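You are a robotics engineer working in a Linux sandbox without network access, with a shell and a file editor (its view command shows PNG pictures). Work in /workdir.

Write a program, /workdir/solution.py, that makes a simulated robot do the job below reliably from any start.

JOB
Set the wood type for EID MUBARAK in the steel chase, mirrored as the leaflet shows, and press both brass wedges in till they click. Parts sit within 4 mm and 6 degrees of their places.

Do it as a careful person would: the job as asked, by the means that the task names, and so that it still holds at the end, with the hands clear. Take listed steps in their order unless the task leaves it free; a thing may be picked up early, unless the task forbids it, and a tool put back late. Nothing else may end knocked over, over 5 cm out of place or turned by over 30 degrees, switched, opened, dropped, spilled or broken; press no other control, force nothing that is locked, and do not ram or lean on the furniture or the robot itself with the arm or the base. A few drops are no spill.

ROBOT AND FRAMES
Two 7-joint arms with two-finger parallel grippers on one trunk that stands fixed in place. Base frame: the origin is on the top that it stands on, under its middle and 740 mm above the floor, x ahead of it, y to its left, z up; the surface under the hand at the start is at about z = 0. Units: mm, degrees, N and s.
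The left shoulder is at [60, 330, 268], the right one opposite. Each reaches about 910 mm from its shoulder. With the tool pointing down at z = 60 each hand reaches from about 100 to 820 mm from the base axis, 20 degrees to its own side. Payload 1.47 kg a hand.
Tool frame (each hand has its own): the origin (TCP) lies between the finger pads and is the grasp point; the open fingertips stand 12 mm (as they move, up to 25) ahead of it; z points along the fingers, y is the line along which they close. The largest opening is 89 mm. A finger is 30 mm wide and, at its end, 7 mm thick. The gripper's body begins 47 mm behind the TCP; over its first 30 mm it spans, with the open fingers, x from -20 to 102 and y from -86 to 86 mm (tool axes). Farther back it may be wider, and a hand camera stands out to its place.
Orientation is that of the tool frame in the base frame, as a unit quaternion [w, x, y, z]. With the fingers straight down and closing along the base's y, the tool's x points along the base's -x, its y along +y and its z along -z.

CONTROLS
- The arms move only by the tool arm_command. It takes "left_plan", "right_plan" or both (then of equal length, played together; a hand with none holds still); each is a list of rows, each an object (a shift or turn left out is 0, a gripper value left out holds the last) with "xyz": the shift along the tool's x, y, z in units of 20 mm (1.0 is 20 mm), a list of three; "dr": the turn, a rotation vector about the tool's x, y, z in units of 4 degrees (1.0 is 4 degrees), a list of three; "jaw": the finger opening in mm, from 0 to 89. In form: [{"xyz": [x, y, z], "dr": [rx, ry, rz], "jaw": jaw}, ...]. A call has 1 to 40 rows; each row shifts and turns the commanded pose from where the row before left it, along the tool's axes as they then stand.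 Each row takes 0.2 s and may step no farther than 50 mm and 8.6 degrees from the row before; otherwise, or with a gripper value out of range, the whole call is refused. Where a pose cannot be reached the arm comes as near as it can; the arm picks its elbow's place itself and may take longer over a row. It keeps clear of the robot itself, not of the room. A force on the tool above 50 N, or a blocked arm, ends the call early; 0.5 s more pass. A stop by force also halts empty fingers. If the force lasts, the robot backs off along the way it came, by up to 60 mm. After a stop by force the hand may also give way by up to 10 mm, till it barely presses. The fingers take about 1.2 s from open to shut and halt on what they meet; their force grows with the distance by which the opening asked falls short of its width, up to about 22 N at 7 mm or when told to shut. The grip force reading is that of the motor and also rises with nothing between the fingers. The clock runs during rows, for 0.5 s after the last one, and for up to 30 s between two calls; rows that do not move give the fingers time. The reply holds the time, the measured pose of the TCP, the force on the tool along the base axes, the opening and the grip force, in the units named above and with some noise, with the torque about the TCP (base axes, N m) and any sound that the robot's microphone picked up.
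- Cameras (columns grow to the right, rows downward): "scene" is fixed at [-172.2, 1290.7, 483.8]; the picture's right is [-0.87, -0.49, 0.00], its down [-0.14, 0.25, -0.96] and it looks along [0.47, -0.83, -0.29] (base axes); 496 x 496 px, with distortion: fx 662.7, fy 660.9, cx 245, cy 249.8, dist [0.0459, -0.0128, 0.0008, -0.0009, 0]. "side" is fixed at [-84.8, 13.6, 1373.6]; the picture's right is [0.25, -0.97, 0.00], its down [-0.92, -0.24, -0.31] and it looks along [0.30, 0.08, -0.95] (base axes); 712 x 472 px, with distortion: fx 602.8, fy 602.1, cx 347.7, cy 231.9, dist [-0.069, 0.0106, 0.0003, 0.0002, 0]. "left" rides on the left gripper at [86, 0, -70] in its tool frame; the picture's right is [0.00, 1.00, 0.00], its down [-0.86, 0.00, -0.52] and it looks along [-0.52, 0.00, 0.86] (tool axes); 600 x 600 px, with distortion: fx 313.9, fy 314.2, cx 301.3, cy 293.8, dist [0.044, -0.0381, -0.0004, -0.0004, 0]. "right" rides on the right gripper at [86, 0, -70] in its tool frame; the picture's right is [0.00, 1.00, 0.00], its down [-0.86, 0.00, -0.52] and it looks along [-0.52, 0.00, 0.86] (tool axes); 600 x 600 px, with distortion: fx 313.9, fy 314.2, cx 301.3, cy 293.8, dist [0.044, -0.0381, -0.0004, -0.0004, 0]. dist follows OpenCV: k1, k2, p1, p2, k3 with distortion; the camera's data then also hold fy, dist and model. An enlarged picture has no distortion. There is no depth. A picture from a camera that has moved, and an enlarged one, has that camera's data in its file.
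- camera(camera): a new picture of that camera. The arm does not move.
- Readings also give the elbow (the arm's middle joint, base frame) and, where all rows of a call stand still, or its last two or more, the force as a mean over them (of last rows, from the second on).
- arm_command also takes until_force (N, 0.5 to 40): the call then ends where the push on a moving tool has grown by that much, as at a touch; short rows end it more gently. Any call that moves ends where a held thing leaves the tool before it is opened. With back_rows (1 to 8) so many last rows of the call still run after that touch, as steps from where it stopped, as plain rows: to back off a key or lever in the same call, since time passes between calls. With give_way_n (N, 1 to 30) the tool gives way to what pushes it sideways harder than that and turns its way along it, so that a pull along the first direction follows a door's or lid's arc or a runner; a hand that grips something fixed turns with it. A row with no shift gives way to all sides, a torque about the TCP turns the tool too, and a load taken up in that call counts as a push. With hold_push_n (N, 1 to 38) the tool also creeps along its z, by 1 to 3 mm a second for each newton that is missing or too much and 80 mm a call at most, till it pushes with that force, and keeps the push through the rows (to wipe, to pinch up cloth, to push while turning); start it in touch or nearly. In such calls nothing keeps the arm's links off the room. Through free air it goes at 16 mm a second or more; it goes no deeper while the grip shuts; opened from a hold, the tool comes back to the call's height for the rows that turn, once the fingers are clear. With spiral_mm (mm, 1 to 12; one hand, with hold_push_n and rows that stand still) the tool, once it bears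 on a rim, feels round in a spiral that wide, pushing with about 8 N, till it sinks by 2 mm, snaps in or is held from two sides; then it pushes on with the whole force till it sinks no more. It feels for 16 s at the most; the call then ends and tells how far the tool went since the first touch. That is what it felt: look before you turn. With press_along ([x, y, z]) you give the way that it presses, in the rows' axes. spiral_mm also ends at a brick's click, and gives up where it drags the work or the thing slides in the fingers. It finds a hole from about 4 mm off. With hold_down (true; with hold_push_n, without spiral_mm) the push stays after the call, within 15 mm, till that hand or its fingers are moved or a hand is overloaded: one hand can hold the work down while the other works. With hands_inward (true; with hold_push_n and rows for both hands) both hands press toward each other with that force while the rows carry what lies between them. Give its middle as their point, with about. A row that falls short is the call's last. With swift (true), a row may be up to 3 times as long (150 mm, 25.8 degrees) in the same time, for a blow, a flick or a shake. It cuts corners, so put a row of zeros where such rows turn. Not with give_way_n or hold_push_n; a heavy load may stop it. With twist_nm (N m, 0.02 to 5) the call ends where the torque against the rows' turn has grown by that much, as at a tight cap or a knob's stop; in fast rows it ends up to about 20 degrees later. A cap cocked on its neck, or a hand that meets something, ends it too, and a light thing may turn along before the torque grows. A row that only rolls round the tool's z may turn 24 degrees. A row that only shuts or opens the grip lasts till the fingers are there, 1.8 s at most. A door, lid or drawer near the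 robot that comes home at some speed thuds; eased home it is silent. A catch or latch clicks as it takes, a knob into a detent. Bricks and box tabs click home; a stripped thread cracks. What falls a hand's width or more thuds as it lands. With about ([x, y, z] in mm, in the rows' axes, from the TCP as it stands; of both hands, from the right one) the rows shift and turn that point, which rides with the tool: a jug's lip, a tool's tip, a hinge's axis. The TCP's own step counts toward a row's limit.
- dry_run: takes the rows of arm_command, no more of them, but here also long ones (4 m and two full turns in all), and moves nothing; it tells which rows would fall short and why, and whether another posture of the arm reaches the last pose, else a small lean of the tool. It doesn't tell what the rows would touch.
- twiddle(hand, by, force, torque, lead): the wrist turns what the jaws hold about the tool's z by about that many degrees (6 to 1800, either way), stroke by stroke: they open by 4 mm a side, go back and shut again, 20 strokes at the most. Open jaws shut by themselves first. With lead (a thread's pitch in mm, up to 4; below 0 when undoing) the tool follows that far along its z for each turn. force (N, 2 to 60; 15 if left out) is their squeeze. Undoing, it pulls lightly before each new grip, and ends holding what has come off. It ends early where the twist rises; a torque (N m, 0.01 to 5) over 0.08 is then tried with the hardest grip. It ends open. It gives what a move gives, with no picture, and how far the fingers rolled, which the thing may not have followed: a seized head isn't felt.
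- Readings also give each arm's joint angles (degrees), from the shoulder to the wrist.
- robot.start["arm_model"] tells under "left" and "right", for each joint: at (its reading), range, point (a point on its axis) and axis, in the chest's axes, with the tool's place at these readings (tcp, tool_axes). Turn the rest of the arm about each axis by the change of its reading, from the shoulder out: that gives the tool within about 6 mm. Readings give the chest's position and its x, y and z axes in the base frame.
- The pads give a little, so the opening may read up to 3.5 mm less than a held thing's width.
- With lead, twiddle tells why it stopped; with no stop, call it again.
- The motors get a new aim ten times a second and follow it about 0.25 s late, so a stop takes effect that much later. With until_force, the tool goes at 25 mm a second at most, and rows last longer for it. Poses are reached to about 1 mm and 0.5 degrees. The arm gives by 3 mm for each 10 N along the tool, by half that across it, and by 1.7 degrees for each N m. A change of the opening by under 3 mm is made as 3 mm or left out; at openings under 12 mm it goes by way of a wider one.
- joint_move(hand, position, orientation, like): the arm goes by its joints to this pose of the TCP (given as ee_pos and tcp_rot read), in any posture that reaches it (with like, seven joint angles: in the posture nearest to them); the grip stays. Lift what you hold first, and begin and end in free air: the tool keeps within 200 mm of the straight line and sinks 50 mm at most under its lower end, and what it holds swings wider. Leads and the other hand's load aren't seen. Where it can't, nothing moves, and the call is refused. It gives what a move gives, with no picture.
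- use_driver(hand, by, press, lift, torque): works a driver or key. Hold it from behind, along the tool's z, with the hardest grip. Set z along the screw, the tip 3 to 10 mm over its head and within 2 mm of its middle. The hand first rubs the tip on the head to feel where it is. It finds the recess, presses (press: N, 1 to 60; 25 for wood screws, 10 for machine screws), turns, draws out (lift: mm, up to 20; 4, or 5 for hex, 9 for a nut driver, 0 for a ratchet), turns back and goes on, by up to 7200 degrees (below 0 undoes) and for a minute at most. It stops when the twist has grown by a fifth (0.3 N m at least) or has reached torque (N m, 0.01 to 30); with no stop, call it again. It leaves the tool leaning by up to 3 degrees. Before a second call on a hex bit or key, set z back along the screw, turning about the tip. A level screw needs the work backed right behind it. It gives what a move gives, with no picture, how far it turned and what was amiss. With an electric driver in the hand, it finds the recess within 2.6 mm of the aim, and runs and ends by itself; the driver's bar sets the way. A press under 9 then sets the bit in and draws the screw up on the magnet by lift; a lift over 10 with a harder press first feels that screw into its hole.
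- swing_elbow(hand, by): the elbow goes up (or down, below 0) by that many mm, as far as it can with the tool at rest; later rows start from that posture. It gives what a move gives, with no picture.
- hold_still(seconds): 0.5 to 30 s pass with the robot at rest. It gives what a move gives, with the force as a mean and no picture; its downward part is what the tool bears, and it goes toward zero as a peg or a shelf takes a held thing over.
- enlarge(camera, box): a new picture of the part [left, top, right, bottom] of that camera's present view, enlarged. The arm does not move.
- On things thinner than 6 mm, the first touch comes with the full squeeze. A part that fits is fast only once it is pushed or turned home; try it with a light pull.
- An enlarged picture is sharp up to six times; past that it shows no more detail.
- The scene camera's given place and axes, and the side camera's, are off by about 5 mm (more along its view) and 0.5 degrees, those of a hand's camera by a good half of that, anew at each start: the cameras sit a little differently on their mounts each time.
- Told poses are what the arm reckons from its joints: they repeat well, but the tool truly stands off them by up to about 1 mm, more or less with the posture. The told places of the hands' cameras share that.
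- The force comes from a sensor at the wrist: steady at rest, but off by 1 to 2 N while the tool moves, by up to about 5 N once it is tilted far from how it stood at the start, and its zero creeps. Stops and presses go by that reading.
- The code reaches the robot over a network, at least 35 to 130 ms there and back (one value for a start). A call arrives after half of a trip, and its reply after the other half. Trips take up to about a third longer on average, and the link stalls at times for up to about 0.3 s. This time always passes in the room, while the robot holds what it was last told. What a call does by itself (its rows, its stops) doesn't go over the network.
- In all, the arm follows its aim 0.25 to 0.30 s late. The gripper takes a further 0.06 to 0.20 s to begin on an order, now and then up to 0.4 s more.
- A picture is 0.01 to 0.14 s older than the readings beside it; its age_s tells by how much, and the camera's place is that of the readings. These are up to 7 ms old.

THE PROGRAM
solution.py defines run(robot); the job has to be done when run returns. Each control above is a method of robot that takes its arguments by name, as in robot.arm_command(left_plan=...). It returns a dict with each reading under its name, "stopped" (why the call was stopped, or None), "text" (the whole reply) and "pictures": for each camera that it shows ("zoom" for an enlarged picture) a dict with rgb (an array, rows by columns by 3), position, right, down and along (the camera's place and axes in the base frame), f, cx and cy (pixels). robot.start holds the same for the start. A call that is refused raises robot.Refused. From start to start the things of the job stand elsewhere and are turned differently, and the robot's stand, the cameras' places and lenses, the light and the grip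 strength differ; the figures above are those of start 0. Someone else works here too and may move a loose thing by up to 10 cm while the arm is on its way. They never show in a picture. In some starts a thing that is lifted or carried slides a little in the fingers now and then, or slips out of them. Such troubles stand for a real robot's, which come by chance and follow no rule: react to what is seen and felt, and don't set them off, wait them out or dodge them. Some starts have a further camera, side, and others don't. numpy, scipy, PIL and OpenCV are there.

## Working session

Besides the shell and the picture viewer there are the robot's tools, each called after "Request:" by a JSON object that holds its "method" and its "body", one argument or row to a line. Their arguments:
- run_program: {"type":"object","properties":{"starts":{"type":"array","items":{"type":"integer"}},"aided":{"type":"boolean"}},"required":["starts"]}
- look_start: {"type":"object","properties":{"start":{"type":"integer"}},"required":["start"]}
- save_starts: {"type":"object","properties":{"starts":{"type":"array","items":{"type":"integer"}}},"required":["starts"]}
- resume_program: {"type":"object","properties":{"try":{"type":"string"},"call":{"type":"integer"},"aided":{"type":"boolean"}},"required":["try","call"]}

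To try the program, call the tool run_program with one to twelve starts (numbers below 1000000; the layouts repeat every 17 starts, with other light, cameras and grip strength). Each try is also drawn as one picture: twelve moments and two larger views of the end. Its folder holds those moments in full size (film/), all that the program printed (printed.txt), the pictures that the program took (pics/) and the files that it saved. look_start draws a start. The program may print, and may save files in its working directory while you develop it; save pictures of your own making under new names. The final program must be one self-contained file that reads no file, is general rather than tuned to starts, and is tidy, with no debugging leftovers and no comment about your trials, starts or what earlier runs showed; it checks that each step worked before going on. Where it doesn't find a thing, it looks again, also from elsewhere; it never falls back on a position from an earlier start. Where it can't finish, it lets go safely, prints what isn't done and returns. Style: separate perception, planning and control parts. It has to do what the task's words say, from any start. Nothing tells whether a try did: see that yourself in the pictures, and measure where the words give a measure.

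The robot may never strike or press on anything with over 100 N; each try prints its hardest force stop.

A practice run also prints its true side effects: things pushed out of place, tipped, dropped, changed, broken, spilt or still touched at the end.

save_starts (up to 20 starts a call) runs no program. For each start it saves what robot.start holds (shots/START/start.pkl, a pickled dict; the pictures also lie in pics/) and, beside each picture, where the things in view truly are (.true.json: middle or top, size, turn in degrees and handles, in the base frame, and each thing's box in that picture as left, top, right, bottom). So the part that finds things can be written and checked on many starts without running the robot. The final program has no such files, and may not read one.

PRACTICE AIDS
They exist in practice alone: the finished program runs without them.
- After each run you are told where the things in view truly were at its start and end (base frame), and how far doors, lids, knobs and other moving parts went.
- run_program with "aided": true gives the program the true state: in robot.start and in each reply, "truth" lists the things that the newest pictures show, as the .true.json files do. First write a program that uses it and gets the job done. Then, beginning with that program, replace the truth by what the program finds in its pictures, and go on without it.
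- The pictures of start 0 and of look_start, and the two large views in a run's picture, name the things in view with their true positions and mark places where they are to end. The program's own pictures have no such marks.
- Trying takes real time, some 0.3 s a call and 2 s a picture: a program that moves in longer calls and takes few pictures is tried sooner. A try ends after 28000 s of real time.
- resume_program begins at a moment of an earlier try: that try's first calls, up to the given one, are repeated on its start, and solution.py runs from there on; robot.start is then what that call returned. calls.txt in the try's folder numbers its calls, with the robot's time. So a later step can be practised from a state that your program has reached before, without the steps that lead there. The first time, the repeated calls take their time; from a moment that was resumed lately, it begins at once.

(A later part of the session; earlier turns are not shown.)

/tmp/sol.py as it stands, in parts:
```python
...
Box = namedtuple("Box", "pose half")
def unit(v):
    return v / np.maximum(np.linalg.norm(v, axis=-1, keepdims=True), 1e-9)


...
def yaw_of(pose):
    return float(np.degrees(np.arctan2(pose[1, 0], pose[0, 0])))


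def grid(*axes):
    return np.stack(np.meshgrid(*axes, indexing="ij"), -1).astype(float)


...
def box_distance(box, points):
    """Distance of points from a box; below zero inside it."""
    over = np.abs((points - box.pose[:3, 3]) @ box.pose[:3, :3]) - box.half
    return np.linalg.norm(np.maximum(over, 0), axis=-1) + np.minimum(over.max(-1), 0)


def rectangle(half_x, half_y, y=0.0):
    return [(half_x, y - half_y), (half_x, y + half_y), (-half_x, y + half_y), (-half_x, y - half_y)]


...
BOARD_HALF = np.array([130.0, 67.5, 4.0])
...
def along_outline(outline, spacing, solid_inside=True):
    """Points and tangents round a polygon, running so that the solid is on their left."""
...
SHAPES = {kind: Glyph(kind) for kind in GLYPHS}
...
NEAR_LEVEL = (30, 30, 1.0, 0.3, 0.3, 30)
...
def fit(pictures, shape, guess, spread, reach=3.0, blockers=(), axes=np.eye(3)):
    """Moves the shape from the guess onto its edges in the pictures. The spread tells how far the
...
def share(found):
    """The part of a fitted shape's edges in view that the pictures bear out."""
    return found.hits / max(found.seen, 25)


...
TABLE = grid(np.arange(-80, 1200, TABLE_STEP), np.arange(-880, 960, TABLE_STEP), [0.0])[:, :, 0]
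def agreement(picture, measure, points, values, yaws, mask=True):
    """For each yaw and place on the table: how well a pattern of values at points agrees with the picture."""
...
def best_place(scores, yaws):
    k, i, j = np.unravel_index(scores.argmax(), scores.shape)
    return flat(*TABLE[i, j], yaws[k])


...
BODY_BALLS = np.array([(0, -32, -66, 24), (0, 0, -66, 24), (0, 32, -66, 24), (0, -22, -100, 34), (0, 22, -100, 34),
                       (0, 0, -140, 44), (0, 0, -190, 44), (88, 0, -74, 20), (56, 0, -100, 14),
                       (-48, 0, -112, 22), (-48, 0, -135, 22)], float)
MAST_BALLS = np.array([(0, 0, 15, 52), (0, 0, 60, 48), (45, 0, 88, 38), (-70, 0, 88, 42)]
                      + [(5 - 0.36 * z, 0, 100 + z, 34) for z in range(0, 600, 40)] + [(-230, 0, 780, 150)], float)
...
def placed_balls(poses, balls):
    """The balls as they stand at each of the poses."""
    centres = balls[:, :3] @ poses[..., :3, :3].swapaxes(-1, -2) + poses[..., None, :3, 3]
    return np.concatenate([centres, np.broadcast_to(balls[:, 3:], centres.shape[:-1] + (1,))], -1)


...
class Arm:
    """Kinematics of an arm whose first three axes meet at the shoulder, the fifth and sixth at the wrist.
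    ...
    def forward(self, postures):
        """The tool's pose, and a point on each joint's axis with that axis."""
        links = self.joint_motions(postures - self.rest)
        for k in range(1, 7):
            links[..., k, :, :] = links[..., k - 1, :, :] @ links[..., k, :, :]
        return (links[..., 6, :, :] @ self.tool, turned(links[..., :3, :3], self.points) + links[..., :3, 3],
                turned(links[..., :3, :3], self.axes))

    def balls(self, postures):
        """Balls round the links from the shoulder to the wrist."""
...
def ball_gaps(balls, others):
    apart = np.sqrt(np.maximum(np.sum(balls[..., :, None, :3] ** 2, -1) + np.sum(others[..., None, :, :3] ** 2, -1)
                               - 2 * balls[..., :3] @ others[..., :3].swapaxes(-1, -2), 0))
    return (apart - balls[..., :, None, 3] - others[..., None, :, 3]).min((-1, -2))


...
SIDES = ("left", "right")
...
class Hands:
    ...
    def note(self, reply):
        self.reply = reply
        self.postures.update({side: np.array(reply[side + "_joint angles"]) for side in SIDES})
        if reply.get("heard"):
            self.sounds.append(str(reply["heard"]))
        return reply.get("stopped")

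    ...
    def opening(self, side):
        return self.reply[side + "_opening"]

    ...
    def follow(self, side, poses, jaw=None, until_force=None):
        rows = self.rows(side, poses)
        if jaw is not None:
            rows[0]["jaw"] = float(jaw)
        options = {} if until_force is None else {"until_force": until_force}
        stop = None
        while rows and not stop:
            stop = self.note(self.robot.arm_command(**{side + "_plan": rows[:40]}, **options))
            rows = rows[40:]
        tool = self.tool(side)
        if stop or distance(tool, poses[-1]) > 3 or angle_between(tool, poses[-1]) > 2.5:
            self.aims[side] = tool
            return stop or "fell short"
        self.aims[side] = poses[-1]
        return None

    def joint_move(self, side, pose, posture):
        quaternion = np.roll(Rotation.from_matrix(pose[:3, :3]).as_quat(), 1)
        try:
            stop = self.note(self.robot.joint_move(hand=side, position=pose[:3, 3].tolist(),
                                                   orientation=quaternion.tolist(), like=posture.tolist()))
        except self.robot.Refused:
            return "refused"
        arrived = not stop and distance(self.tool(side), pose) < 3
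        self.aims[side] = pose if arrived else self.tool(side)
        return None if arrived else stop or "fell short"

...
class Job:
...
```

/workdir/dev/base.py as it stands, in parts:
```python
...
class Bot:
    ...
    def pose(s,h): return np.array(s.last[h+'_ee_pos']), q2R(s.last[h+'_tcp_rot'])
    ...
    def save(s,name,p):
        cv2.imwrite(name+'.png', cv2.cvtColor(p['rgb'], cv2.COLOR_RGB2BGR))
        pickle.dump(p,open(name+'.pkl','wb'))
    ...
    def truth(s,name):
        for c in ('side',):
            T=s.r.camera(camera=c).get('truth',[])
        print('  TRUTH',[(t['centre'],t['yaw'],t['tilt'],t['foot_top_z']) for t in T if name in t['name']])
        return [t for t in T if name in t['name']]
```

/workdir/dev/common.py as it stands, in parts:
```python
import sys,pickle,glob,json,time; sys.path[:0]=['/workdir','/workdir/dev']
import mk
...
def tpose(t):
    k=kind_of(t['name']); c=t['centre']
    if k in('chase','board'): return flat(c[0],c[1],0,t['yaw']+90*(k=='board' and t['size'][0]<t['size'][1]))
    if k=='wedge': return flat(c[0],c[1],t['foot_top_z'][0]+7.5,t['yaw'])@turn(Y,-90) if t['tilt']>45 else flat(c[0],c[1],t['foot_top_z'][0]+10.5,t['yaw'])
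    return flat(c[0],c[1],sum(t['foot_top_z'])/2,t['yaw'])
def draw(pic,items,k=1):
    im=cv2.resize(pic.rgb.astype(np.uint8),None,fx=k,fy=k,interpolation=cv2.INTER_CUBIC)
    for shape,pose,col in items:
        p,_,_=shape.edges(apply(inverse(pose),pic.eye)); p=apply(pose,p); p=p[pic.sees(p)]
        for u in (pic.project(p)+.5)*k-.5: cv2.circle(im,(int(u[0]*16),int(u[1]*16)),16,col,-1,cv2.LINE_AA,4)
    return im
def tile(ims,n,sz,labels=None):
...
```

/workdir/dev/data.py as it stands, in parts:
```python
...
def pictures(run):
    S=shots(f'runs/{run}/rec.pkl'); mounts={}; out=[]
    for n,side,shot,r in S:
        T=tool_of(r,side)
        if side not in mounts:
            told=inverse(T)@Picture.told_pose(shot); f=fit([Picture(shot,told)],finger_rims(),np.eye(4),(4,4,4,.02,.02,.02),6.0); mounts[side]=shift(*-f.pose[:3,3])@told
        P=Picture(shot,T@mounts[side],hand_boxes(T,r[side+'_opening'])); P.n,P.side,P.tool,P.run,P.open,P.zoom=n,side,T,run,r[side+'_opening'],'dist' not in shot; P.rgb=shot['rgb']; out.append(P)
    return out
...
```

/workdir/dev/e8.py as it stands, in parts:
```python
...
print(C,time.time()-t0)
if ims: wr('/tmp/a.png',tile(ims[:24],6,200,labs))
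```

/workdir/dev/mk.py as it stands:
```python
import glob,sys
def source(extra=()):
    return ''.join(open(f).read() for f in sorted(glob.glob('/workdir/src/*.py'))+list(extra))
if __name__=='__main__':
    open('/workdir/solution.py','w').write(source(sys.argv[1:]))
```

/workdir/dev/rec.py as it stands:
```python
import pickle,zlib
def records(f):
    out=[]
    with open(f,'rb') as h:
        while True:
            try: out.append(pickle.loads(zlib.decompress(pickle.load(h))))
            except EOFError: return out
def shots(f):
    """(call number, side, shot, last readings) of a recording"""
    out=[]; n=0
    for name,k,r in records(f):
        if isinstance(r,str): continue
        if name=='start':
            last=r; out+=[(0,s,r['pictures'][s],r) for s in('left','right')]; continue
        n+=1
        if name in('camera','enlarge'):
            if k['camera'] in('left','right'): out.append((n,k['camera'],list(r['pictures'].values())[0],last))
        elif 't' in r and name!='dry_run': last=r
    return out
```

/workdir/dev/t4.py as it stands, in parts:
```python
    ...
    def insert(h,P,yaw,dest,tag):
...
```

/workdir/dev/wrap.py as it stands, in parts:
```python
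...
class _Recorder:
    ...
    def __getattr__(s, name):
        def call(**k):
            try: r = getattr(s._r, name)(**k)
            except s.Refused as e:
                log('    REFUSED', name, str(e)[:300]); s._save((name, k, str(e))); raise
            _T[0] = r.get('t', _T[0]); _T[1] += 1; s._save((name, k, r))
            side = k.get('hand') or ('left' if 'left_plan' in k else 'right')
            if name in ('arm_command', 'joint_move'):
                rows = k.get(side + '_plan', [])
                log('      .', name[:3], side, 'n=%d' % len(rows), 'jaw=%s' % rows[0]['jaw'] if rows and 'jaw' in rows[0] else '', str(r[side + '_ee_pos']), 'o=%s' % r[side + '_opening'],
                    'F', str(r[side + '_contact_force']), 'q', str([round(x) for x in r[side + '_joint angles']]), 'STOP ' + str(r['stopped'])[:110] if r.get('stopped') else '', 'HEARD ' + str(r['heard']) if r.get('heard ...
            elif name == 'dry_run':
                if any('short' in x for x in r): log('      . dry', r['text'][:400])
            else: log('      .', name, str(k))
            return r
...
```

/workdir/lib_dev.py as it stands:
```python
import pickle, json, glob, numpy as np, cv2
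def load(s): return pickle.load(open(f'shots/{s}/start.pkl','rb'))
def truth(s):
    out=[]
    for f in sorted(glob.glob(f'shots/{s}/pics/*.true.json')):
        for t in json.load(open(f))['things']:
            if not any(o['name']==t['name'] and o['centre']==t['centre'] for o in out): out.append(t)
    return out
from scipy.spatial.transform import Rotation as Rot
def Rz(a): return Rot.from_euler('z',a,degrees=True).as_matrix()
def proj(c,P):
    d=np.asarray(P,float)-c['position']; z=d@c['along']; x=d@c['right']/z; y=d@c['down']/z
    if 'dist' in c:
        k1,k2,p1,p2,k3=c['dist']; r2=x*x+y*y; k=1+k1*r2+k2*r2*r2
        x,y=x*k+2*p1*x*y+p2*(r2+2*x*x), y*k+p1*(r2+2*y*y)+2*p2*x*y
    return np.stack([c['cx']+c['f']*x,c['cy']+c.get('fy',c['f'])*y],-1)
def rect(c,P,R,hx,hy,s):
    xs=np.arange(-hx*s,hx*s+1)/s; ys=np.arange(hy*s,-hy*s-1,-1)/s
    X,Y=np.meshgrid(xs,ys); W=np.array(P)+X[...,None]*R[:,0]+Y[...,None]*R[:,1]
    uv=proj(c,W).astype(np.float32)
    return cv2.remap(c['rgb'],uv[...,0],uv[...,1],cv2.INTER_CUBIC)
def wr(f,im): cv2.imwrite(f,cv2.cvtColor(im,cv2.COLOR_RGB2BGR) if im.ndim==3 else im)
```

```bash
cd /workdir && cat > dev/jm.py <<'EOF'
import sys; sys.path.insert(0,'/workdir/dev')
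from rec import *
from common import *
import glob
rows=[]
for run in sorted(sum((glob.glob('/workdir/runs/%s*'%a) for a in sys.argv[1:]),[])):
    q={}
    for i,(name,k,r) in enumerate(records(run+'/rec.pkl' )):
        if name=='start': arms={s:Arm(r,s) for s in SIDES}
        if name=='joint_move':
            h=k['hand']; o=SIDES[1-SIDES.index(h)]; a=arms[h]; s=np.array(q[h]); e=np.array(k['like']); u=np.linspace(0,1,40)
            Q=s+np.outer(u,e-s); T=a.forward(Q)[0]; P=T[:,:3,3]; line=P[0]+np.outer(u,P[-1]-P[0]); w=unit(P[-1]-P[0])
            seg=np.linalg.norm(P-P[0]-np.outer(np.clip((P-P[0])@w,0,(P[-1]-P[0])@w),w),axis=1).max()
            B=a.balls(Q); H=placed_balls(T,BODY_BALLS); ob=np.vstack([arms[o].column,arms[o].balls(np.array(q[o])),placed_balls(arms[o].forward(np.array(q[o]))[0],BODY_BALLS)]); HB=np.concatenate([H,B],-2)
            ok=not isinstance(r,str)
            rows.append([ok,np.linalg.norm(P-line,axis=1).max(),seg,min(P[0,2],P[-1,2])-P[:,2].min(),ball_gaps(HB,ob).min(),ball_gaps(HB,MAST_BALLS).min(),ball_gaps(np.concatenate([H,B[:,-4:]],-2),np.concatenate([B[:,:4],np.broadcast_to(a.column,(40,)+a.column.shape)],-2)).min(),ball_gaps(H,B[:,5:9]).min(),np.abs(e-s).max(),r['t']-t if ok else 0,np.abs(np.array(r[h+'_joint angles'])-e).max() if ok else 0,(-T[:,2,2]).min()*100,min(H[...,2].min(),999),e[5],e[3]])
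        if isinstance(r,dict) and 'left_joint angles' in r: q={s:r[s+'_joint angles'] for s in SIDES}; t=r['t']
R=np.array(rows); np.save('/tmp/jm.npy',R)
print('dev seg sink other mast self cam dq dt miss down low q6 q4')
for ok in(1,0):
    print(ok,(R[:,0]==ok).sum()); print(np.percentile(R[R[:,0]==ok,1:],[0,5,25,50,75,95,100],axis=0).round().astype(int))
EOF
python3 dev/jm.py 012; python3 -c "
import numpy as np; np.set_printoptions(linewidth=200)
R=np.load('/tmp/jm.npy'); print(R[R[:,0]==0][::2,[1,2,3,4,5,6,7,8,12,13,14]].round().astype(int))"
```

```text
dev seg sink other mast self cam dq dt miss down low q6 q4
1 184
[[  0   0   0   3   9  21  69   9   1   0   8  97 -67  48]
 [  3   2   0  44  57  42  87  15   1   0  40 113 -50  89]
 [ 11  10   0 167 123 102 160  31   2   1  70 159  15 125]
 [ 23  22   0 240 161 148 182  57   3   2  90 176  53 138]
 [ 82  78   0 307 181 180 186  83   4   3  97 276  71 151]
 [160 151   7 387 211 208 189 137   6   6 100 386  83 163]
 [215 167  27 415 236 240 189 186  17   8 100 442  96 169]]
0 63
[[  4   4   0  48 109  14  63  14   0   0   8  81 -71  80]
 [ 10   8   0  48 114  14  66  27   0   0  26  81 -69  84]
 [ 56  42   0 177 136  32  90  57   0   0  51 126 -52 136]
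 [ 97  82   0 263 183  58 105  79   0   0  62 169 -36 155]
 [149 119   0 313 196  61 113 101   0   0  70 178  49 162]
 [205 143   3 392 227 130 180 156   0   0  97 332  84 166]
 [239 165  14 408 239 228 186 276   0   0  97 343  96 168]]
[[203 117   1 310 197  28  96 151 160 -50 162]
 [183 159   1 209 223  71  63 100 162 -71 155]
 [ 36  34   0 287 235 105 118  37 232 -36 151]
 [ 21  19   0 336 239 101 108  31 210 -43 153]
 [213 143   3 175 123  42  95 177 169 -51 162]
 [ 96  91   3 234 192  42  95  96 169 -51 162]
 [141 140   0 176 119  76 130 118 172  40 149]
 [ 85  85   0 176 119  82 150  90 172  40 149]
 [ 97  89   0  48 178 182 182  79 343  62  80]
 [ 38  35   0  48 178 228 186  50 343  62  80]
 [ 66  59  14 396 183  58  66  35 126 -69 147]
 [  8   7   2 408 183  58  66  14 125 -69 147]
 [118 117   0 316 193  30 173 104  81  84 164]
 [ 26  23   0 316 187  30 180  51  81  84 164]
 [ 10   8   0 316 186  30 180  30  81  84 164]
 [ 84  78   0 269 196  61 105  82 118  37 120]
 [122  61   0 360 196  61 105  97 125  53 114]
 [116 111   0 164 172  61 105  73 126  17 150]
 [ 30  29   0 300 196  61 105  36 126 -14 156]
 [178 116   0 204 196  61 105  99 126  54 131]
 [118 110   0 231 196  61 105  61 126   8 141]
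 [173  90   0 371 196  61 105 104 126  59 113]
 [137 136   0 263 114  14  98 106 171 -49 160]
 [ 27  27   0 263 114  14  98  41 171 -49 160]
 [  4   4   0 263 114  14  98  15 171 -49 160]
 [150 135   0  49 121 113 129 208 177  47 118]
 [153  73   0 258 109  21  86 100 178 -57 156]
 [ 45  34   0 258 109  21  86  57 178 -57 156]
 [148 113   0  81 143  45  83 100 179 -59 162]
 [ 52  47   0 191 143  45  83  60 179 -59 162]
 [188 122   0 184 181  32  94 126 174 -52 166]
 [ 71  66   0 270 181  32  94  70 174 -52 166]]
```

```bash
cd /workdir && cat > /tmp/r.py <<'EOF'
import sys; sys.path.insert(0,'/workdir/dev')
from rec import *
from common import *
import glob,pickle
A=[];Rf=[];Rows=[]
for run in sorted(glob.glob('/workdir/runs/01[12]*')):
    q={}
    for i,(name,k,r) in enumerate(records(run+'/rec.pkl' )):
        if name=='start': arms={s:Arm(r,s) for s in SIDES}
        if name=='joint_move':
            h=k['hand']; o=SIDES[1-SIDES.index(h)]
            (Rf if isinstance(r,str) else A).append((h,np.array(q[h]),np.array(k['like']) if isinstance(r,str) else np.array(r[h+'_joint angles']),np.array(q[o]),op[h]))
        if name=='arm_command' and isinstance(r,dict):
            h='left' if 'left_plan' in k else 'right'; Rows.append((h,np.array(r[h+'_joint angles'])))
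        if isinstance(r,dict) and 'left_joint angles' in r: q={s:r[s+'_joint angles'] for s in SIDES}; op={s:r[s+'_opening'] for s in SIDES}
pickle.dump((A,Rf,Rows),open('/tmp/jm.pkl','wb'))
def feat(h,q):
    a=arms[h]; B=a.balls(q); T=a.forward(q)[0]; H=placed_balls(T,BODY_BALLS); F=placed_balls(T,np.array([(0,0,0,30.),(0,0,-40,40)]))
    movers=[F,H[:7],H[7:9],H[9:],B[-1:],B[-3:-1],B[-5:-3]]; fixed=[a.column,B[:2],B[2:4],B[4:7],B[7:9]]
    return np.array([[ball_gaps(m,f) for f in fixed] for m in movers])
acc=np.array([feat(h,x) for h,s,e,_,_ in A for x in(s,e)]); lo=acc.min(0); print('rows: fingers body cam plug flange wrist fore; cols: column shoulder upper elbow fore'); print(lo.round())
print(np.array([feat(*x) for x in Rows]).min(0).round())
seen=[]
for h,s,e,o,op in Rf:
    for w,x in(('s',s),('e',e)):
        if any(np.abs(x-y).max()<2 for y in seen): continue
        seen.append(x); f=feat(h,x); 
        if w=='e' and not (f<lo+5).any() and x[3]>155 or (f<lo+5).any(): print(w,h,x.round().astype(int),op,[(i,j,round(f[i,j])) for i,j in zip(*map(list,np.nonzero(f<lo+5)))].__repr__().replace('np.int64',''))
EOF
python3 /tmp/r.py | cut -c1-200
```

```text
rows: fingers body cam plug flange wrist fore; cols: column shoulder upper elbow fore
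[[  34.   68.  164.  243.  188.]
 [  32.   21.   74.  198.   70.]
 [  26.   44.  138.  200.  131.]
 [  48.   41.  132.  242.  154.]
 [  80.   46.   57.  166.   16.]
 [  82.   34.   93.  236.   88.]
 [  71.   29.   21.   65. -100.]]
[[  20.   68.  164.  292.  209.]
 [  32.   20.   75.  203.   70.]
 [  19.   39.  147.  224.  151.]
 [  47.   34.  133.  242.  154.]
 [  43.   11.   48.  168.   16.]
 [  40.   19.   89.  236.   88.]
 [  40.   20.    2.   65. -100.]]
s left [ 70  -3 -32 141  -2  42  65] 33.6 [((5), (4), 88), ((6), (3), 65), ((6), (4), -100)]
e left [ 96 -36 -43 162 148 -50  84] 33.6 [((2), (0), 28), ((5), (4), 88), ((6), (3), 65), ((6), (4), -100)]
s left [ 81 -13 -32 105  61   2  41] 33.6 [((5), (3), 237), ((5), (4), 88), ((6), (3), 65), ((6), (4), -100)]
s left [ 80 -18 -23 145  47  22  17] 33.6 [((5), (3), 238), ((5), (4), 88), ((6), (3), 65), ((6), (4), -100)]
e left [122 -62 -71 155 135 -71 -83] 33.6 [((1), (3), 187), ((1), (4), 63), ((3), (3), 235), ((3), (4), 138), ((4), (3), 166), ((4), (4), 13), ((5), (3), 239), ((5), (4), 88), ((6), (3), 65), ((6), (4
s left [ 89 -29 -34 147  70  -1  -8] 33.6 [((5), (3), 236), ((5), (4), 88), ((6), (3), 65), ((6), (4), -100)]
e left [106 -45 -53 151 102 -36 -46] 33.6 [((5), (3), 236), ((5), (4), 88), ((6), (3), 65), ((6), (4), -100)]
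s left [ 92 -34 -40 150  83 -15 -22] 33.6 [((5), (3), 236), ((5), (4), 88), ((6), (3), 65), ((6), (4), -100)]
e left [107 -48 -55 153 109 -43 -53] 33.6 [((5), (3), 236), ((5), (4), 88), ((6), (3), 65), ((6), (4), -100)]
e left [ 83 -87 -63 168 -48  96  78] 33.6 [((5), (4), 88), ((6), (3), 65), ((6), (4), -100)]
s left [122 -16 -58 147 -21  44  85] 33.6 [((5), (4), 88), ((6), (3), 65), ((6), (4), -100)]
e left [ 99 -37 -45 162 147 -51 -93] 33.6 [((3), (0), 48), ((3), (1), 42), ((5), (4), 88), ((6), (3), 65), ((6), (4), -100)]
s left [115 -20 -53 151  25  20  38] 33.6 [((5), (3), 239), ((5), (4), 88), ((6), (3), 65), ((6), (4), -100)]
s left [110 -24 -50 154  57   3   4] 33.6 [((5), (3), 237), ((5), (4), 88), ((6), (3), 65), ((6), (4), -100)]
s left [109 -29 -51 157  74 -12 -16] 33.6 [((5), (3), 236), ((5), (4), 88), ((6), (3), 65), ((6), (4), -100)]
s left [ 82 -30 -25 159 112 -27 -53] 33.6 [((5), (3), 236), ((5), (4), 88), ((6), (3), 65), ((6), (4), -100)]
e left [ 40  -9  25 149   6  40  65] 33.6 [((5), (4), 88), ((6), (3), 65), ((6), (4), -100)]
e left [ 61 -20   0 154  59   6   6] 33.6 [((5), (3), 237), ((5), (4), 88), ((6), (3), 65), ((6), (4), -100)]
s left [ 75 -25 -16 156  86 -12 -25] 33.6 [((5), (3), 236), ((5), (4), 88), ((6), (3), 65), ((6), (4), -100)]
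s left [ -51  -40   30  138   31   87 -122] 88.9 [((5), (3), 238), ((5), (4), 88), ((6), (3), 65), ((6), (4), -100)]
e left [ 52  26  23  80  -6  62 -16] 88.9 [((5), (4), 88), ((6), (3), 65), ((6), (4), -100)]
s left [-22 -23  26 124  21  80 -95] 88.9 [((5), (3), 239), ((5), (4), 88), ((6), (3), 65), ((6), (4), -100)]
s left [ -3 -11  25 113  14  76 -75] 88.9 [((5), (3), 240), ((5), (4), 88), ((6), (3), 65), ((6), (4), -100)]
s left [  2  -2  33 104   9  73 -60] 88.9 [((5), (4), 88), ((6), (3), 65), ((6), (4), -100)]
s right [ -17   -9  -34  114 -135  -23  -62] 88.9 [((5), (4), 88), ((6), (3), 65), ((6), (4), -100)]
e right [  -3   32  -55  147 -144  -69  -19] 88.9 [((1), (3), 194), ((1), (4), 66), ((2), (2), 98), ((4), (3), 166), ((4), (4), 14), ((5), (4), 88), ((6), (3), 65), ((6), (4), -100)]
s right [ -20    2  -32  122 -137  -34  -51] 88.9 [((5), (4), 88), ((6), (3), 65), ((6), (4), -100)]
s right [ -20    8  -33  129 -140  -42  -42] 88.9 [((5), (4), 88), ((6), (3), 65), ((6), (4), -100)]
s right [ -12   20  -43  138 -142  -55  -30] 88.9 [((4), (3), 171), ((5), (4), 88), ((6), (3), 65), ((6), (4), -100)]
s right [  -4    5  -47  133 -156  -65  -11] 88.9 [((1), (3), 198), ((1), (4), 73), ((2), (2), 138), ((4), (3), 166), ((4), (4), 17), ((5), (4), 88), ((6), (3), 65), ((6), (4), -100)]
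s right [-25 -11 -16 134 -70  12  -8] 88.9 [((5), (4), 88), ((6), (3), 65), ((6), (4), -100)]
e right [-95 -27  50 164  34  84   0] 88.9 [((0), (1), 67), ((3), (1), 30), ((3), (2), 135), ((5), (3), 238), ((5), (4), 88), ((6), (2), 26), ((6), (3), 65), ((6), (4), -100)]
s right [-41 -15  -1 141 -45  30  -5] 88.9 [((5), (4), 88), ((6), (3), 65), ((6), (4), -100)]
s right [-53 -20   6 138 -17  58  -3] 88.9 [((5), (4), 88), ((6), (3), 65), ((6), (4), -100)]
s right [-61 -22  15 144  -5  64  -1] 88.9 [((5), (4), 88), ((6), (3), 65), ((6), (4), -100)]
s right [-68 -23  23 149   4  69  -1] 88.9 [((5), (4), 88), ((6), (3), 65), ((6), (4), -100)]
s left [113 -65 -64 163 113 -45  17] 33.5 [((5), (3), 237), ((5), (4), 88), ((6), (3), 65), ((6), (4), -100)]
e left [ 83 -11 -66 120  38  29  92] 33.5 [((5), (3), 238), ((5), (4), 88), ((6), (3), 65), ((6), (4), -100)]
e left [ 147  -11 -102  120   61   37   71] 33.5 [((5), (3), 237), ((5), (4), 88), ((6), (3), 65), ((6), (4), -100)]
e left [123 -13 -72 132  20   1  49] 33.5 [((5), (3), 239), ((5), (4), 88), ((6), (3), 65), ((6), (4), -100)]
e left [124 -21 -90 114  39  53 100] 33.5 [((5), (3), 238), ((5), (4), 88), ((6), (3), 65), ((6), (4), -100)]
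e left [126  -4 -75 132  26  51  92] 33.5 [((5), (3), 239), ((5), (4), 88), ((6), (3), 65), ((6), (4), -100)]
e left [113 -25 -48 150  40  17  86] 33.5 [((5), (3), 238), ((5), (4), 88), ((6), (3), 65), ((6), (4), -100)]
e left [112 -20 -62 147  65  12  43] 33.5 [((5), (3), 237), ((5), (4), 88), ((6), (3), 65), ((6), (4), -100)]
e left [113 -45 -56 156  77 -14  51] 33.5 [((5), (3), 236), ((5), (4), 88), ((6), (3), 65), ((6), (4), -100)]
e left [107 -27 -73 113  32  56 106] 33.5 [((5), (3), 238), ((5), (4), 88), ((6), (3), 65), ((6), (4), -100)]
e left [110  -9 -58 131  20  54  98] 33.5 [((5), (3), 239), ((5), (4), 88), ((6), (3), 65), ((6), (4), -100)]
e left [ 99 -26 -34 150  38  19  88] 33.5 [((5), (3), 238), ((5), (4), 88), ((6), (3), 65), ((6), (4), -100)]
e left [ 88 -38 -24 141  52   8  60] 33.5 [((5), (3), 238), ((5), (4), 88), ((6), (3), 65), ((6), (4), -100)]
e left [106 -38 -32 144  49  21  52] 33.5 [((5), (3), 238), ((5), (4), 88), ((6), (3), 65), ((6), (4), -100)]
e left [ 89 -28 -55 113  29  59 109] 33.5 [((5), (3), 239), ((5), (4), 88), ((6), (3), 65), ((6), (4), -100)]
e left [ 93 -11 -42 131  17  57 101] 33.5 [((5), (3), 240), ((5), (4), 88), ((6), (3), 65), ((6), (4), -100)]
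s right [ 22 -29 -23 142  75  16 -43] 88.7 [((5), (3), 236), ((5), (4), 88), ((6), (3), 65), ((6), (4), -100)]
e right [127 -33 -49 160 147 -49  40] 88.7 [((2), (0), 14), ((2), (1), 41), ((5), (4), 88), ((6), (3), 65), ((6), (4), -100)]
s right [ 48 -30 -29 146  94  -1 -23] 88.7 [((5), (3), 236), ((5), (4), 88), ((6), (3), 65), ((6), (4), -100)]
s right [ 87 -31 -38 153 121 -24   8] 88.7 [((5), (3), 237), ((5), (4), 88), ((6), (3), 65), ((6), (4), -100)]
s right [ 96 -31 -40 154 129 -30  15] 88.7 [((5), (3), 238), ((5), (4), 88), ((6), (3), 65), ((6), (4), -100)]
s right [112 -33 -44 157 137 -40  28] 88.7 [((5), (3), 239), ((5), (4), 88), ((6), (3), 65), ((6), (4), -100)]
s right [ 138  -43  -54  161  138  -56 -127] 34.0 [((3), (0), 51), ((3), (1), 45), ((3), (2), 134), ((3), (3), 242), ((3), (4), 154), ((4), (3), 171), ((5), (3), 239), ((5), (4), 88), ((6), (3), 65), 
e right [105  18 -36 118  14  47 149] 34.0 [((5), (3), 240), ((5), (4), 88), ((6), (3), 65), ((6), (4), -100)]
s right [127 -26 -47 150 109 -29 -60] 34.0 [((5), (3), 236), ((5), (4), 88), ((6), (3), 65), ((6), (4), -100)]
e right [110   7 -39 126  38  28  97] 34.0 [((5), (3), 238), ((5), (4), 88), ((6), (3), 65), ((6), (4), -100)]
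s left [ 48 -21 -14 151 -43  18 -55] 33.7 [((5), (4), 88), ((6), (3), 65), ((6), (4), -100)]
e left [ -52  -42   63  156 -135  -57 -114] 33.7 [((0), (1), 69), ((0), (2), 161), ((1), (1), 21), ((1), (2), 72), ((2), (1), 43), ((3), (2), 129), ((3), (4), 156), ((4), (1), 47), ((4), (2), 57), ((4
s left [ 23 -26   6 152 -66   0 -70] 33.7 [((5), (4), 88), ((6), (3), 65), ((6), (4), -100)]
s left [  5 -30  19 153 -84 -14 -80] 33.7 [((5), (4), 88), ((6), (3), 65), ((6), (4), -100)]
s left [ 96   7 -24 130   4  44  -1] 34.0 [((5), (4), 88), ((6), (3), 65), ((6), (4), -100)]
e left [132 -46 -55 162 136 -59  26] 34.0 [((2), (2), 142), ((4), (3), 170), ((5), (3), 239), ((5), (4), 88), ((6), (3), 65), ((6), (4), -100)]
s left [107  -7 -33 138  36  18   6] 34.0 [((5), (3), 238), ((5), (4), 88), ((6), (3), 65), ((6), (4), -100)]
s left [114 -17 -39 144  62  -1  10] 34.0 [((5), (3), 237), ((5), (4), 88), ((6), (3), 65), ((6), (4), -100)]
s left [116 -24 -41 149  76 -15  18] 34.0 [((5), (3), 236), ((5), (4), 88), ((6), (3), 65), ((6), (4), -100)]
s left [ 72  -6 -33 144  -5  42 102] 33.7 [((5), (4), 88), ((6), (3), 65), ((6), (4), -100)]
e left [ 97 -41 -39 166 149 -52  -2] 33.7 [((1), (0), 32), ((4), (0), 81), ((5), (4), 88), ((6), (3), 65), ((6), (4), -100)]
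s left [ 75 -18 -20 139  23  42  75] 33.7 [((5), (3), 239), ((5), (4), 88), ((6), (3), 65), ((6), (4), -100)]
s left [ 78 -23 -22 146  56  19  55] 33.7 [((5), (3), 238), ((5), (4), 88), ((6), (3), 65), ((6), (4), -100)]
s left [ 85 -28 -28 151  79   0  40] 33.7 [((5), (3), 236), ((5), (4), 88), ((6), (3), 65), ((6), (4), -100)]
```

```bash
cd /workdir && cat > dev/replay.py <<'EOF'
from common import *
from rec import records
import common
class Stop(BaseException): pass
class Replay:
    class Refused(Exception): pass
    def __init__(s,run,upto):
        s.R=records('/workdir/runs/%s/rec.pkl'%run); s.start=s.R[0][2]; s.i=1; s.n=0; s.upto=upto
    def __getattr__(s,name):
        def call(**k):
            if s.n>=s.upto or s.i>=len(s.R): raise Stop
            nm,kk,r=s.R[s.i]; s.i+=1
            if nm!=name: print('diverged at',s.n,nm,name); raise Stop
            if isinstance(r,str): raise s.Refused(r)
            s.n+=1; return r
        return call
def replay(run,upto,what='run'):
    job=Job(Replay(run,upto))
    try: getattr(job,what)()
    except Stop: pass
    return job
EOF
cat > /tmp/r.py <<'EOF'
import sys; sys.path.insert(0,'/workdir/dev')
from replay import *
import common
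for run,L in (('012_start0',0),('012_start2',2),('012_start3',3),('012_start5',5)):
    j=replay(run,999,'survey'); print(L,[(b[:2,3].round(),round(yaw_of(b))) for b in j.scene.boards],[(tpose(t)[:2,3],round(yaw_of(tpose(t)))) for t in truth(L) if 'board' in t['name']], len(j.scene.parts), j.hands.robot.n)
EOF
cat dev/common.py | head -30; OMP_NUM_THREADS=1 python3 /tmp/r.py
```

```text
import sys,pickle,glob,json,time; sys.path[:0]=['/workdir','/workdir/dev']
import mk
open('/tmp/sol.py','w').write(mk.source()); sys.path.insert(0,'/tmp')
from sol import *
import sol
from lib_dev import load,truth,wr
np.set_printoptions(suppress=True,precision=2,linewidth=200)
def kind_of(n):
    w=n.split()
    return 'wedge' if 'wedge' in n else 'chase' if 'chase' in n else 'board' if 'board' in n else 'leaflet' if 'leaflet' in n else w[1].upper() if w[0]=='letter' else w[0]
def tpose(t):
    k=kind_of(t['name']); c=t['centre']
    if k in('chase','board'): return flat(c[0],c[1],0,t['yaw']+90*(k=='board' and t['size'][0]<t['size'][1]))
    if k=='wedge': return flat(c[0],c[1],t['foot_top_z'][0]+7.5,t['yaw'])@turn(Y,-90) if t['tilt']>45 else flat(c[0],c[1],t['foot_top_z'][0]+10.5,t['yaw'])
    return flat(c[0],c[1],sum(t['foot_top_z'])/2,t['yaw'])
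def draw(pic,items,k=1):
    im=cv2.resize(pic.rgb.astype(np.uint8),None,fx=k,fy=k,interpolation=cv2.INTER_CUBIC)
    for shape,pose,col in items:
        p,_,_=shape.edges(apply(inverse(pose),pic.eye)); p=apply(pose,p); p=p[pic.sees(p)]
        for u in (pic.project(p)+.5)*k-.5: cv2.circle(im,(int(u[0]*16),int(u[1]*16)),16,col,-1,cv2.LINE_AA,4)
    return im
def tile(ims,n,sz,labels=None):
    out=[]
    for i,im in enumerate(ims):
        k=sz/max(im.shape[:2]); im=cv2.resize(im,None,fx=k,fy=k,interpolation=cv2.INTER_AREA if k<1 else cv2.INTER_CUBIC)
        c=np.zeros((sz,sz,3),np.uint8); c[:im.shape[0],:im.shape[1]]=im[:sz,:sz]
        if labels: cv2.putText(c,str(labels[i]),(3,14),0,0.45,(0,255,255),1)
        out.append(c)
    while len(out)%n: out.append(out[0]*0)
    return np.vstack([np.hstack(out[i:i+n]) for i in range(0,len(out),n)])
0 [(array([354., 403.]), 0)] [(array([347., -40.]), -1)] 14 29
2 [] [(array([ 350., -253.]), 3)] 14 36
3 [(array([342., 262.]), -1), (array([ 282., -254.]), 10)] [] 14 23
5 [(array([295., -89.]), 0), (array([296., 367.]), 0)] [(array([295., -88.]), 0)] 14 27
```

```bash
cd /workdir && cat > /tmp/r.py <<'EOF'
import sys; sys.path.insert(0,'/workdir/dev')
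from replay import *
import sol,pickle
ims=[]; keep={}
orig=sol.find_boards
for run,L in (('012_start0',0),('012_start2',2),('012_start3',3),('012_start5',5)):
    def fb(p,m): keep[run]=(p,m); return orig(p,m)
    sol.find_boards=fb
    j=replay(run,999,'survey'); keep[run]+=(j.scene,)
    if L<3:
        ps=keep[run][0]; ims+=[draw(p,[(SHAPES['board'],b,(255,0,0)) for b in j.scene.boards]) for p in ps[:5]]+[ps[0].rgb.astype(np.uint8)*0]*(5-len(ps))
pickle.dump(keep,open('/tmp/keep.pkl','wb'))
wr('/tmp/a.png',tile(ims,5,300))
EOF
OMP_NUM_THREADS=1 python3 /tmp/r.py
```

```text
(no output)
```

View /tmp/a.png

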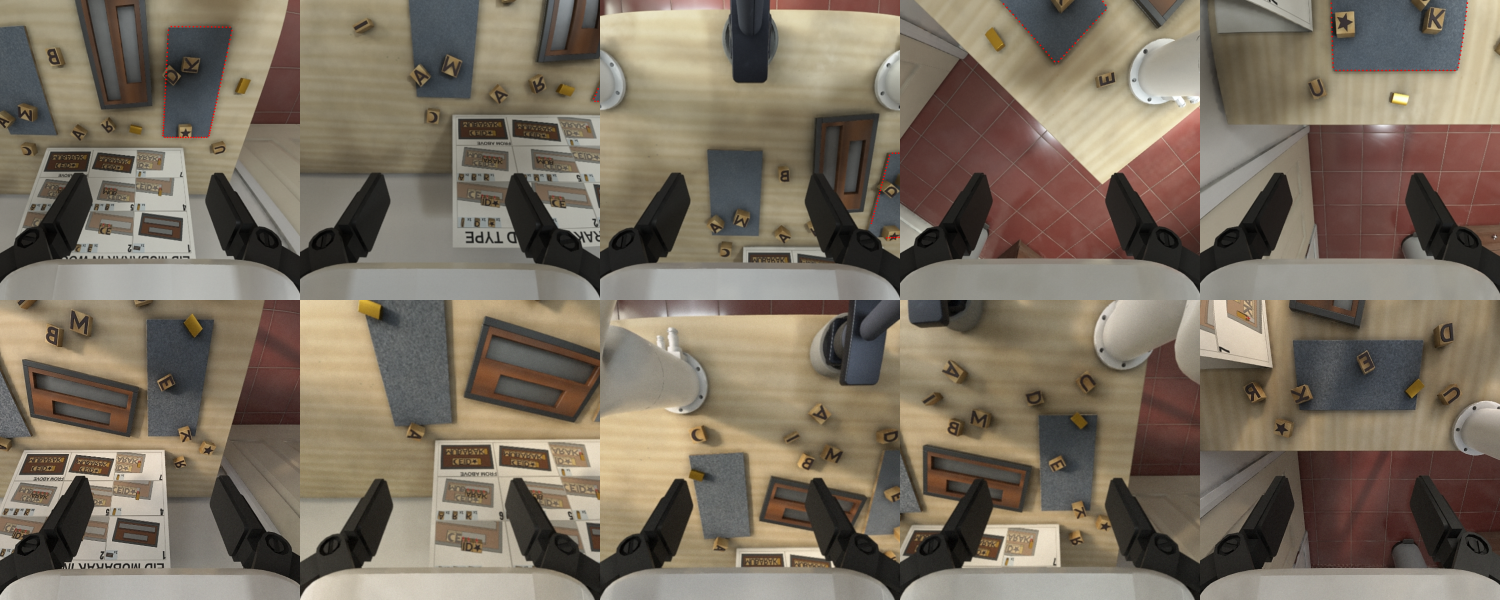

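```bash
cd /workdir && cat > /tmp/r.py <<'EOF'
import sys; sys.path.insert(0,'/workdir/dev')
from common import *
for L in range(17):
    S=set()
    for f in glob.glob('/workdir/shots/%d/pics/*.true.json'%L):
        d=json.load(open(f)); d=d if isinstance(d,list) else d.get('things',d)
        for t in d:
            if 'board' in t['name']: S.add((tuple(t['centre']),tuple(t['size']),t['yaw']))
    print(L,S)
EOF
python3 /tmp/r.py; grep -n "def truth" -A12 lib_dev.py
```

```text
0 {((347.0, -40.0, 4.0), (135.0, 260.0, 8.0), -91.0)}
1 set()
2 {((350.0, -253.0, 4.0), (135.0, 260.0, 8.0), -87.0)}
3 set()
4 set()
5 {((295.0, -88.0, 4.0), (135.0, 260.0, 8.0), -90.0)}
6 set()
7 {((377.0, 239.0, 4.0), (135.0, 260.0, 8.0), -90.0)}
8 set()
9 {((309.0, -122.0, 4.0), (135.0, 260.0, 8.0), -90.0)}
10 {((345.0, -238.0, 4.0), (135.0, 260.0, 8.0), -90.0)}
11 {((366.0, -231.0, 4.0), (135.0, 260.0, 8.0), -87.0)}
12 {((377.0, 138.0, 4.0), (135.0, 260.0, 8.0), -139.0)}
13 {((341.0, 405.0, 4.0), (135.0, 260.0, 8.0), -90.0)}
14 set()
15 set()
16 {((354.0, -246.0, 4.0), (135.0, 260.0, 8.0), -84.0)}
3:def truth(s):
4-    out=[]
5-    for f in sorted(glob.glob(f'shots/{s}/pics/*.true.json')):
6-        for t in json.load(open(f))['things']:
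7-            if not any(o['name']==t['name'] and o['centre']==t['centre'] for o in out): out.append(t)
8-    return out
9-from scipy.spatial.transform import Rotation as Rot
10-def Rz(a): return Rot.from_euler('z',a,degrees=True).as_matrix()
11-def proj(c,P):
12-    d=np.asarray(P,float)-c['position']; z=d@c['along']; x=d@c['right']/z; y=d@c['down']/z
13-    if 'dist' in c:
14-        k1,k2,p1,p2,k3=c['dist']; r2=x*x+y*y; k=1+k1*r2+k2*r2*r2
15-        x,y=x*k+2*p1*x*y+p2*(r2+2*x*x), y*k+p1*(r2+2*y*y)+2*p2*x*y
```

```bash
cd /workdir && cat > /tmp/r.py <<'EOF'
import sys; sys.path.insert(0,'/workdir/dev')
from common import *
keep=pickle.load(open('/tmp/keep.pkl','rb')); ims=[]
for run,(pictures,mask,sc) in keep.items():
    inside = grid(np.linspace(-120, 120, 6), (-58, 0, 58), [8]).reshape(-1, 3)
    around = along_outline(rectangle(*BOARD_HALF[:2] + 12), 45)[0] + 8 * Z
    yaws = np.arange(0, 180, 6)
    scores = sum(agreement(p, warmth, np.vstack([inside, around]), np.r_[np.zeros(len(inside)), np.ones(len(around))], yaws, mask).clip(0) ** 2 for p in pictures)
    ims.append(cv2.applyColorMap((scores.max(0)/scores.max()*255).astype(np.uint8),2)[...,::-1])
    print(run,len(pictures))
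    for _ in range(4):
        g=best_place(scores, yaws); found = fit(pictures, SHAPES["board"], g, NEAR_LEVEL, 12.0)
        print('  ',g[:2,3],round(yaw_of(g)),'%.2f'%scores.max(),found.pose[:2,3].round(),round(yaw_of(found.pose)),'%.2f'%share(found),found.seen)
        scores[:, box_distance(Box(found.pose, BOARD_HALF), TABLE) < 50] = 0
wr('/tmp/a.png',tile(ims,4,300))
EOF
OMP_NUM_THREADS=1 python3 /tmp/r.py
```

```text
012_start0 6
   [344. -48.] 0 1.80 [346. -40.] -1 0.41 321
   [360. 408.] 0 1.41 [354. 403.] 0 0.60 278
   [ 8. 72.] 78 0.30 [ 1. 80.] 87 0.07 140
   [552. -16.] 18 0.23 [549. -14.] 16 0.05 302
012_start2 7
   [344. 216.] 0 2.71 [346. 219.] 0 0.39 372
   [ 360. -248.] 6 1.87 [ 352. -253.] 3 0.42 369
   [  48. -352.] 78 0.26 [  50. -349.] 74 0.04 187
   [584. 448.] 0 0.25 [588. 449.] 0 0.06 185
012_start3 5
   [336. 264.] 0 1.47 [342. 262.] -1 0.75 233
   [ 280. -248.] 12 1.10 [ 282. -254.] 10 0.50 219
   [616. 448.] 0 0.30 [617. 447.] -2 0.16 140
   [  -8. -288.] 138 0.17 [  -3. -287.] 138 0.04 94
012_start5 5
   [288. -80.] 0 2.06 [295. -89.] 0 0.55 293
   [296. 368.] 0 1.65 [296. 367.] 0 0.62 227
   [552. 592.] 0 0.31 [553. 600.] 0 0.25 140
   [264. 672.] 0 0.28 [257. 661.] 0 0.29 133
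```

```bash
cd /workdir && cat dev/data.py | head -40; grep -n "< put wedge.*final=True.*=> True" runs/012*/log.txt | cut -c1-100;  grep -A6 -n "< put wedge.*final=True.*=> True" runs/012*/log.txt | grep "enlarge" | cut -c1-100
```

```text
import sys; sys.path.insert(0,'/workdir/dev')
from common import *; from rec import *
def tool_of(r,side): return pose_of(r[side+'_ee_pos'],Rotation.from_quat(np.roll(r[side+'_tcp_rot'],-1)).as_matrix())
def pictures(run):
    S=shots(f'runs/{run}/rec.pkl'); mounts={}; out=[]
    for n,side,shot,r in S:
        T=tool_of(r,side)
        if side not in mounts:
            told=inverse(T)@Picture.told_pose(shot); f=fit([Picture(shot,told)],finger_rims(),np.eye(4),(4,4,4,.02,.02,.02),6.0); mounts[side]=shift(*-f.pose[:3,3])@told
        P=Picture(shot,T@mounts[side],hand_boxes(T,r[side+'_opening'])); P.n,P.side,P.tool,P.run,P.open,P.zoom=n,side,T,run,r[side+'_opening'],'dist' not in shot; P.rgb=shot['rgb']; out.append(P)
    return out
def crop(P,pose,items,r=35,sz=200):
    c=P.project(pose[:3,3]); h=r/P.pixel_size(pose[:3,3]); k=sz/(2*h)
    A=np.array([[k,0,sz/2-k*c[0]],[0,k,sz/2-k*c[1]]]); im=cv2.warpAffine(np.clip(P.rgb*1.3,0,255).astype(np.uint8),A,(sz,sz),flags=cv2.INTER_CUBIC)
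    for shape,ps,col in items:
        p,_,_=shape.edges(apply(inverse(ps),P.eye)); p=apply(ps,p); p=p[P.sees(p)]
        for u in P.project(p)@A[:,:2].T+A[:,2]: cv2.circle(im,(int(u[0]*16),int(u[1]*16)),10,col,-1,cv2.LINE_AA,4)
    return im
def fl(P):
    Q=copy.copy(P); Q.rgb=P.rgb.astype(np.float32); return Q
RUNS=[('011_start0',0,['crescent']),('011_start5',5,['crescent','E','I'])]
runs/012_start0/log.txt:479: 191  268.9     < put wedge(199.9 248.5 16.0 yaw 4.4 tilt 0.2) Step(13.0
runs/012_start3/log.txt:382: 139  200.5     < put wedge(355.4 63.9 16.4 yaw -88.2 tilt 0.3) Step(9.4
runs/012_start3/log.txt:795: 308  452.9     < put wedge(299.0 99.7 15.9 yaw -88.5 tilt 0.4) Step(9.8
runs/012_start5/log.txt:535: 219  311.0     < put wedge(224.4 206.3 16.3 yaw -88.1 tilt 0.2) Step(11
runs/012_start5/log.txt:982: 430  594.0     < put wedge(167.3 240.8 15.6 yaw -87.8 tilt 0.5) Step(13
runs/012_start0/log.txt-482- 194  271.2       . enlarge {'camera': 'left', 'box': [117, 102, 477, 46
runs/012_start3/log.txt-385- 142  202.9       . enlarge {'camera': 'left', 'box': [116, 100, 486, 47
runs/012_start3/log.txt-798- 311  455.2       . enlarge {'camera': 'left', 'box': [116, 100, 488, 47
runs/012_start5/log.txt-538- 222  313.2       . enlarge {'camera': 'left', 'box': [116, 96, 486, 466
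runs/012_start5/log.txt-985- 433  596.8       . enlarge {'camera': 'left', 'box': [118, 100, 486, 46
```

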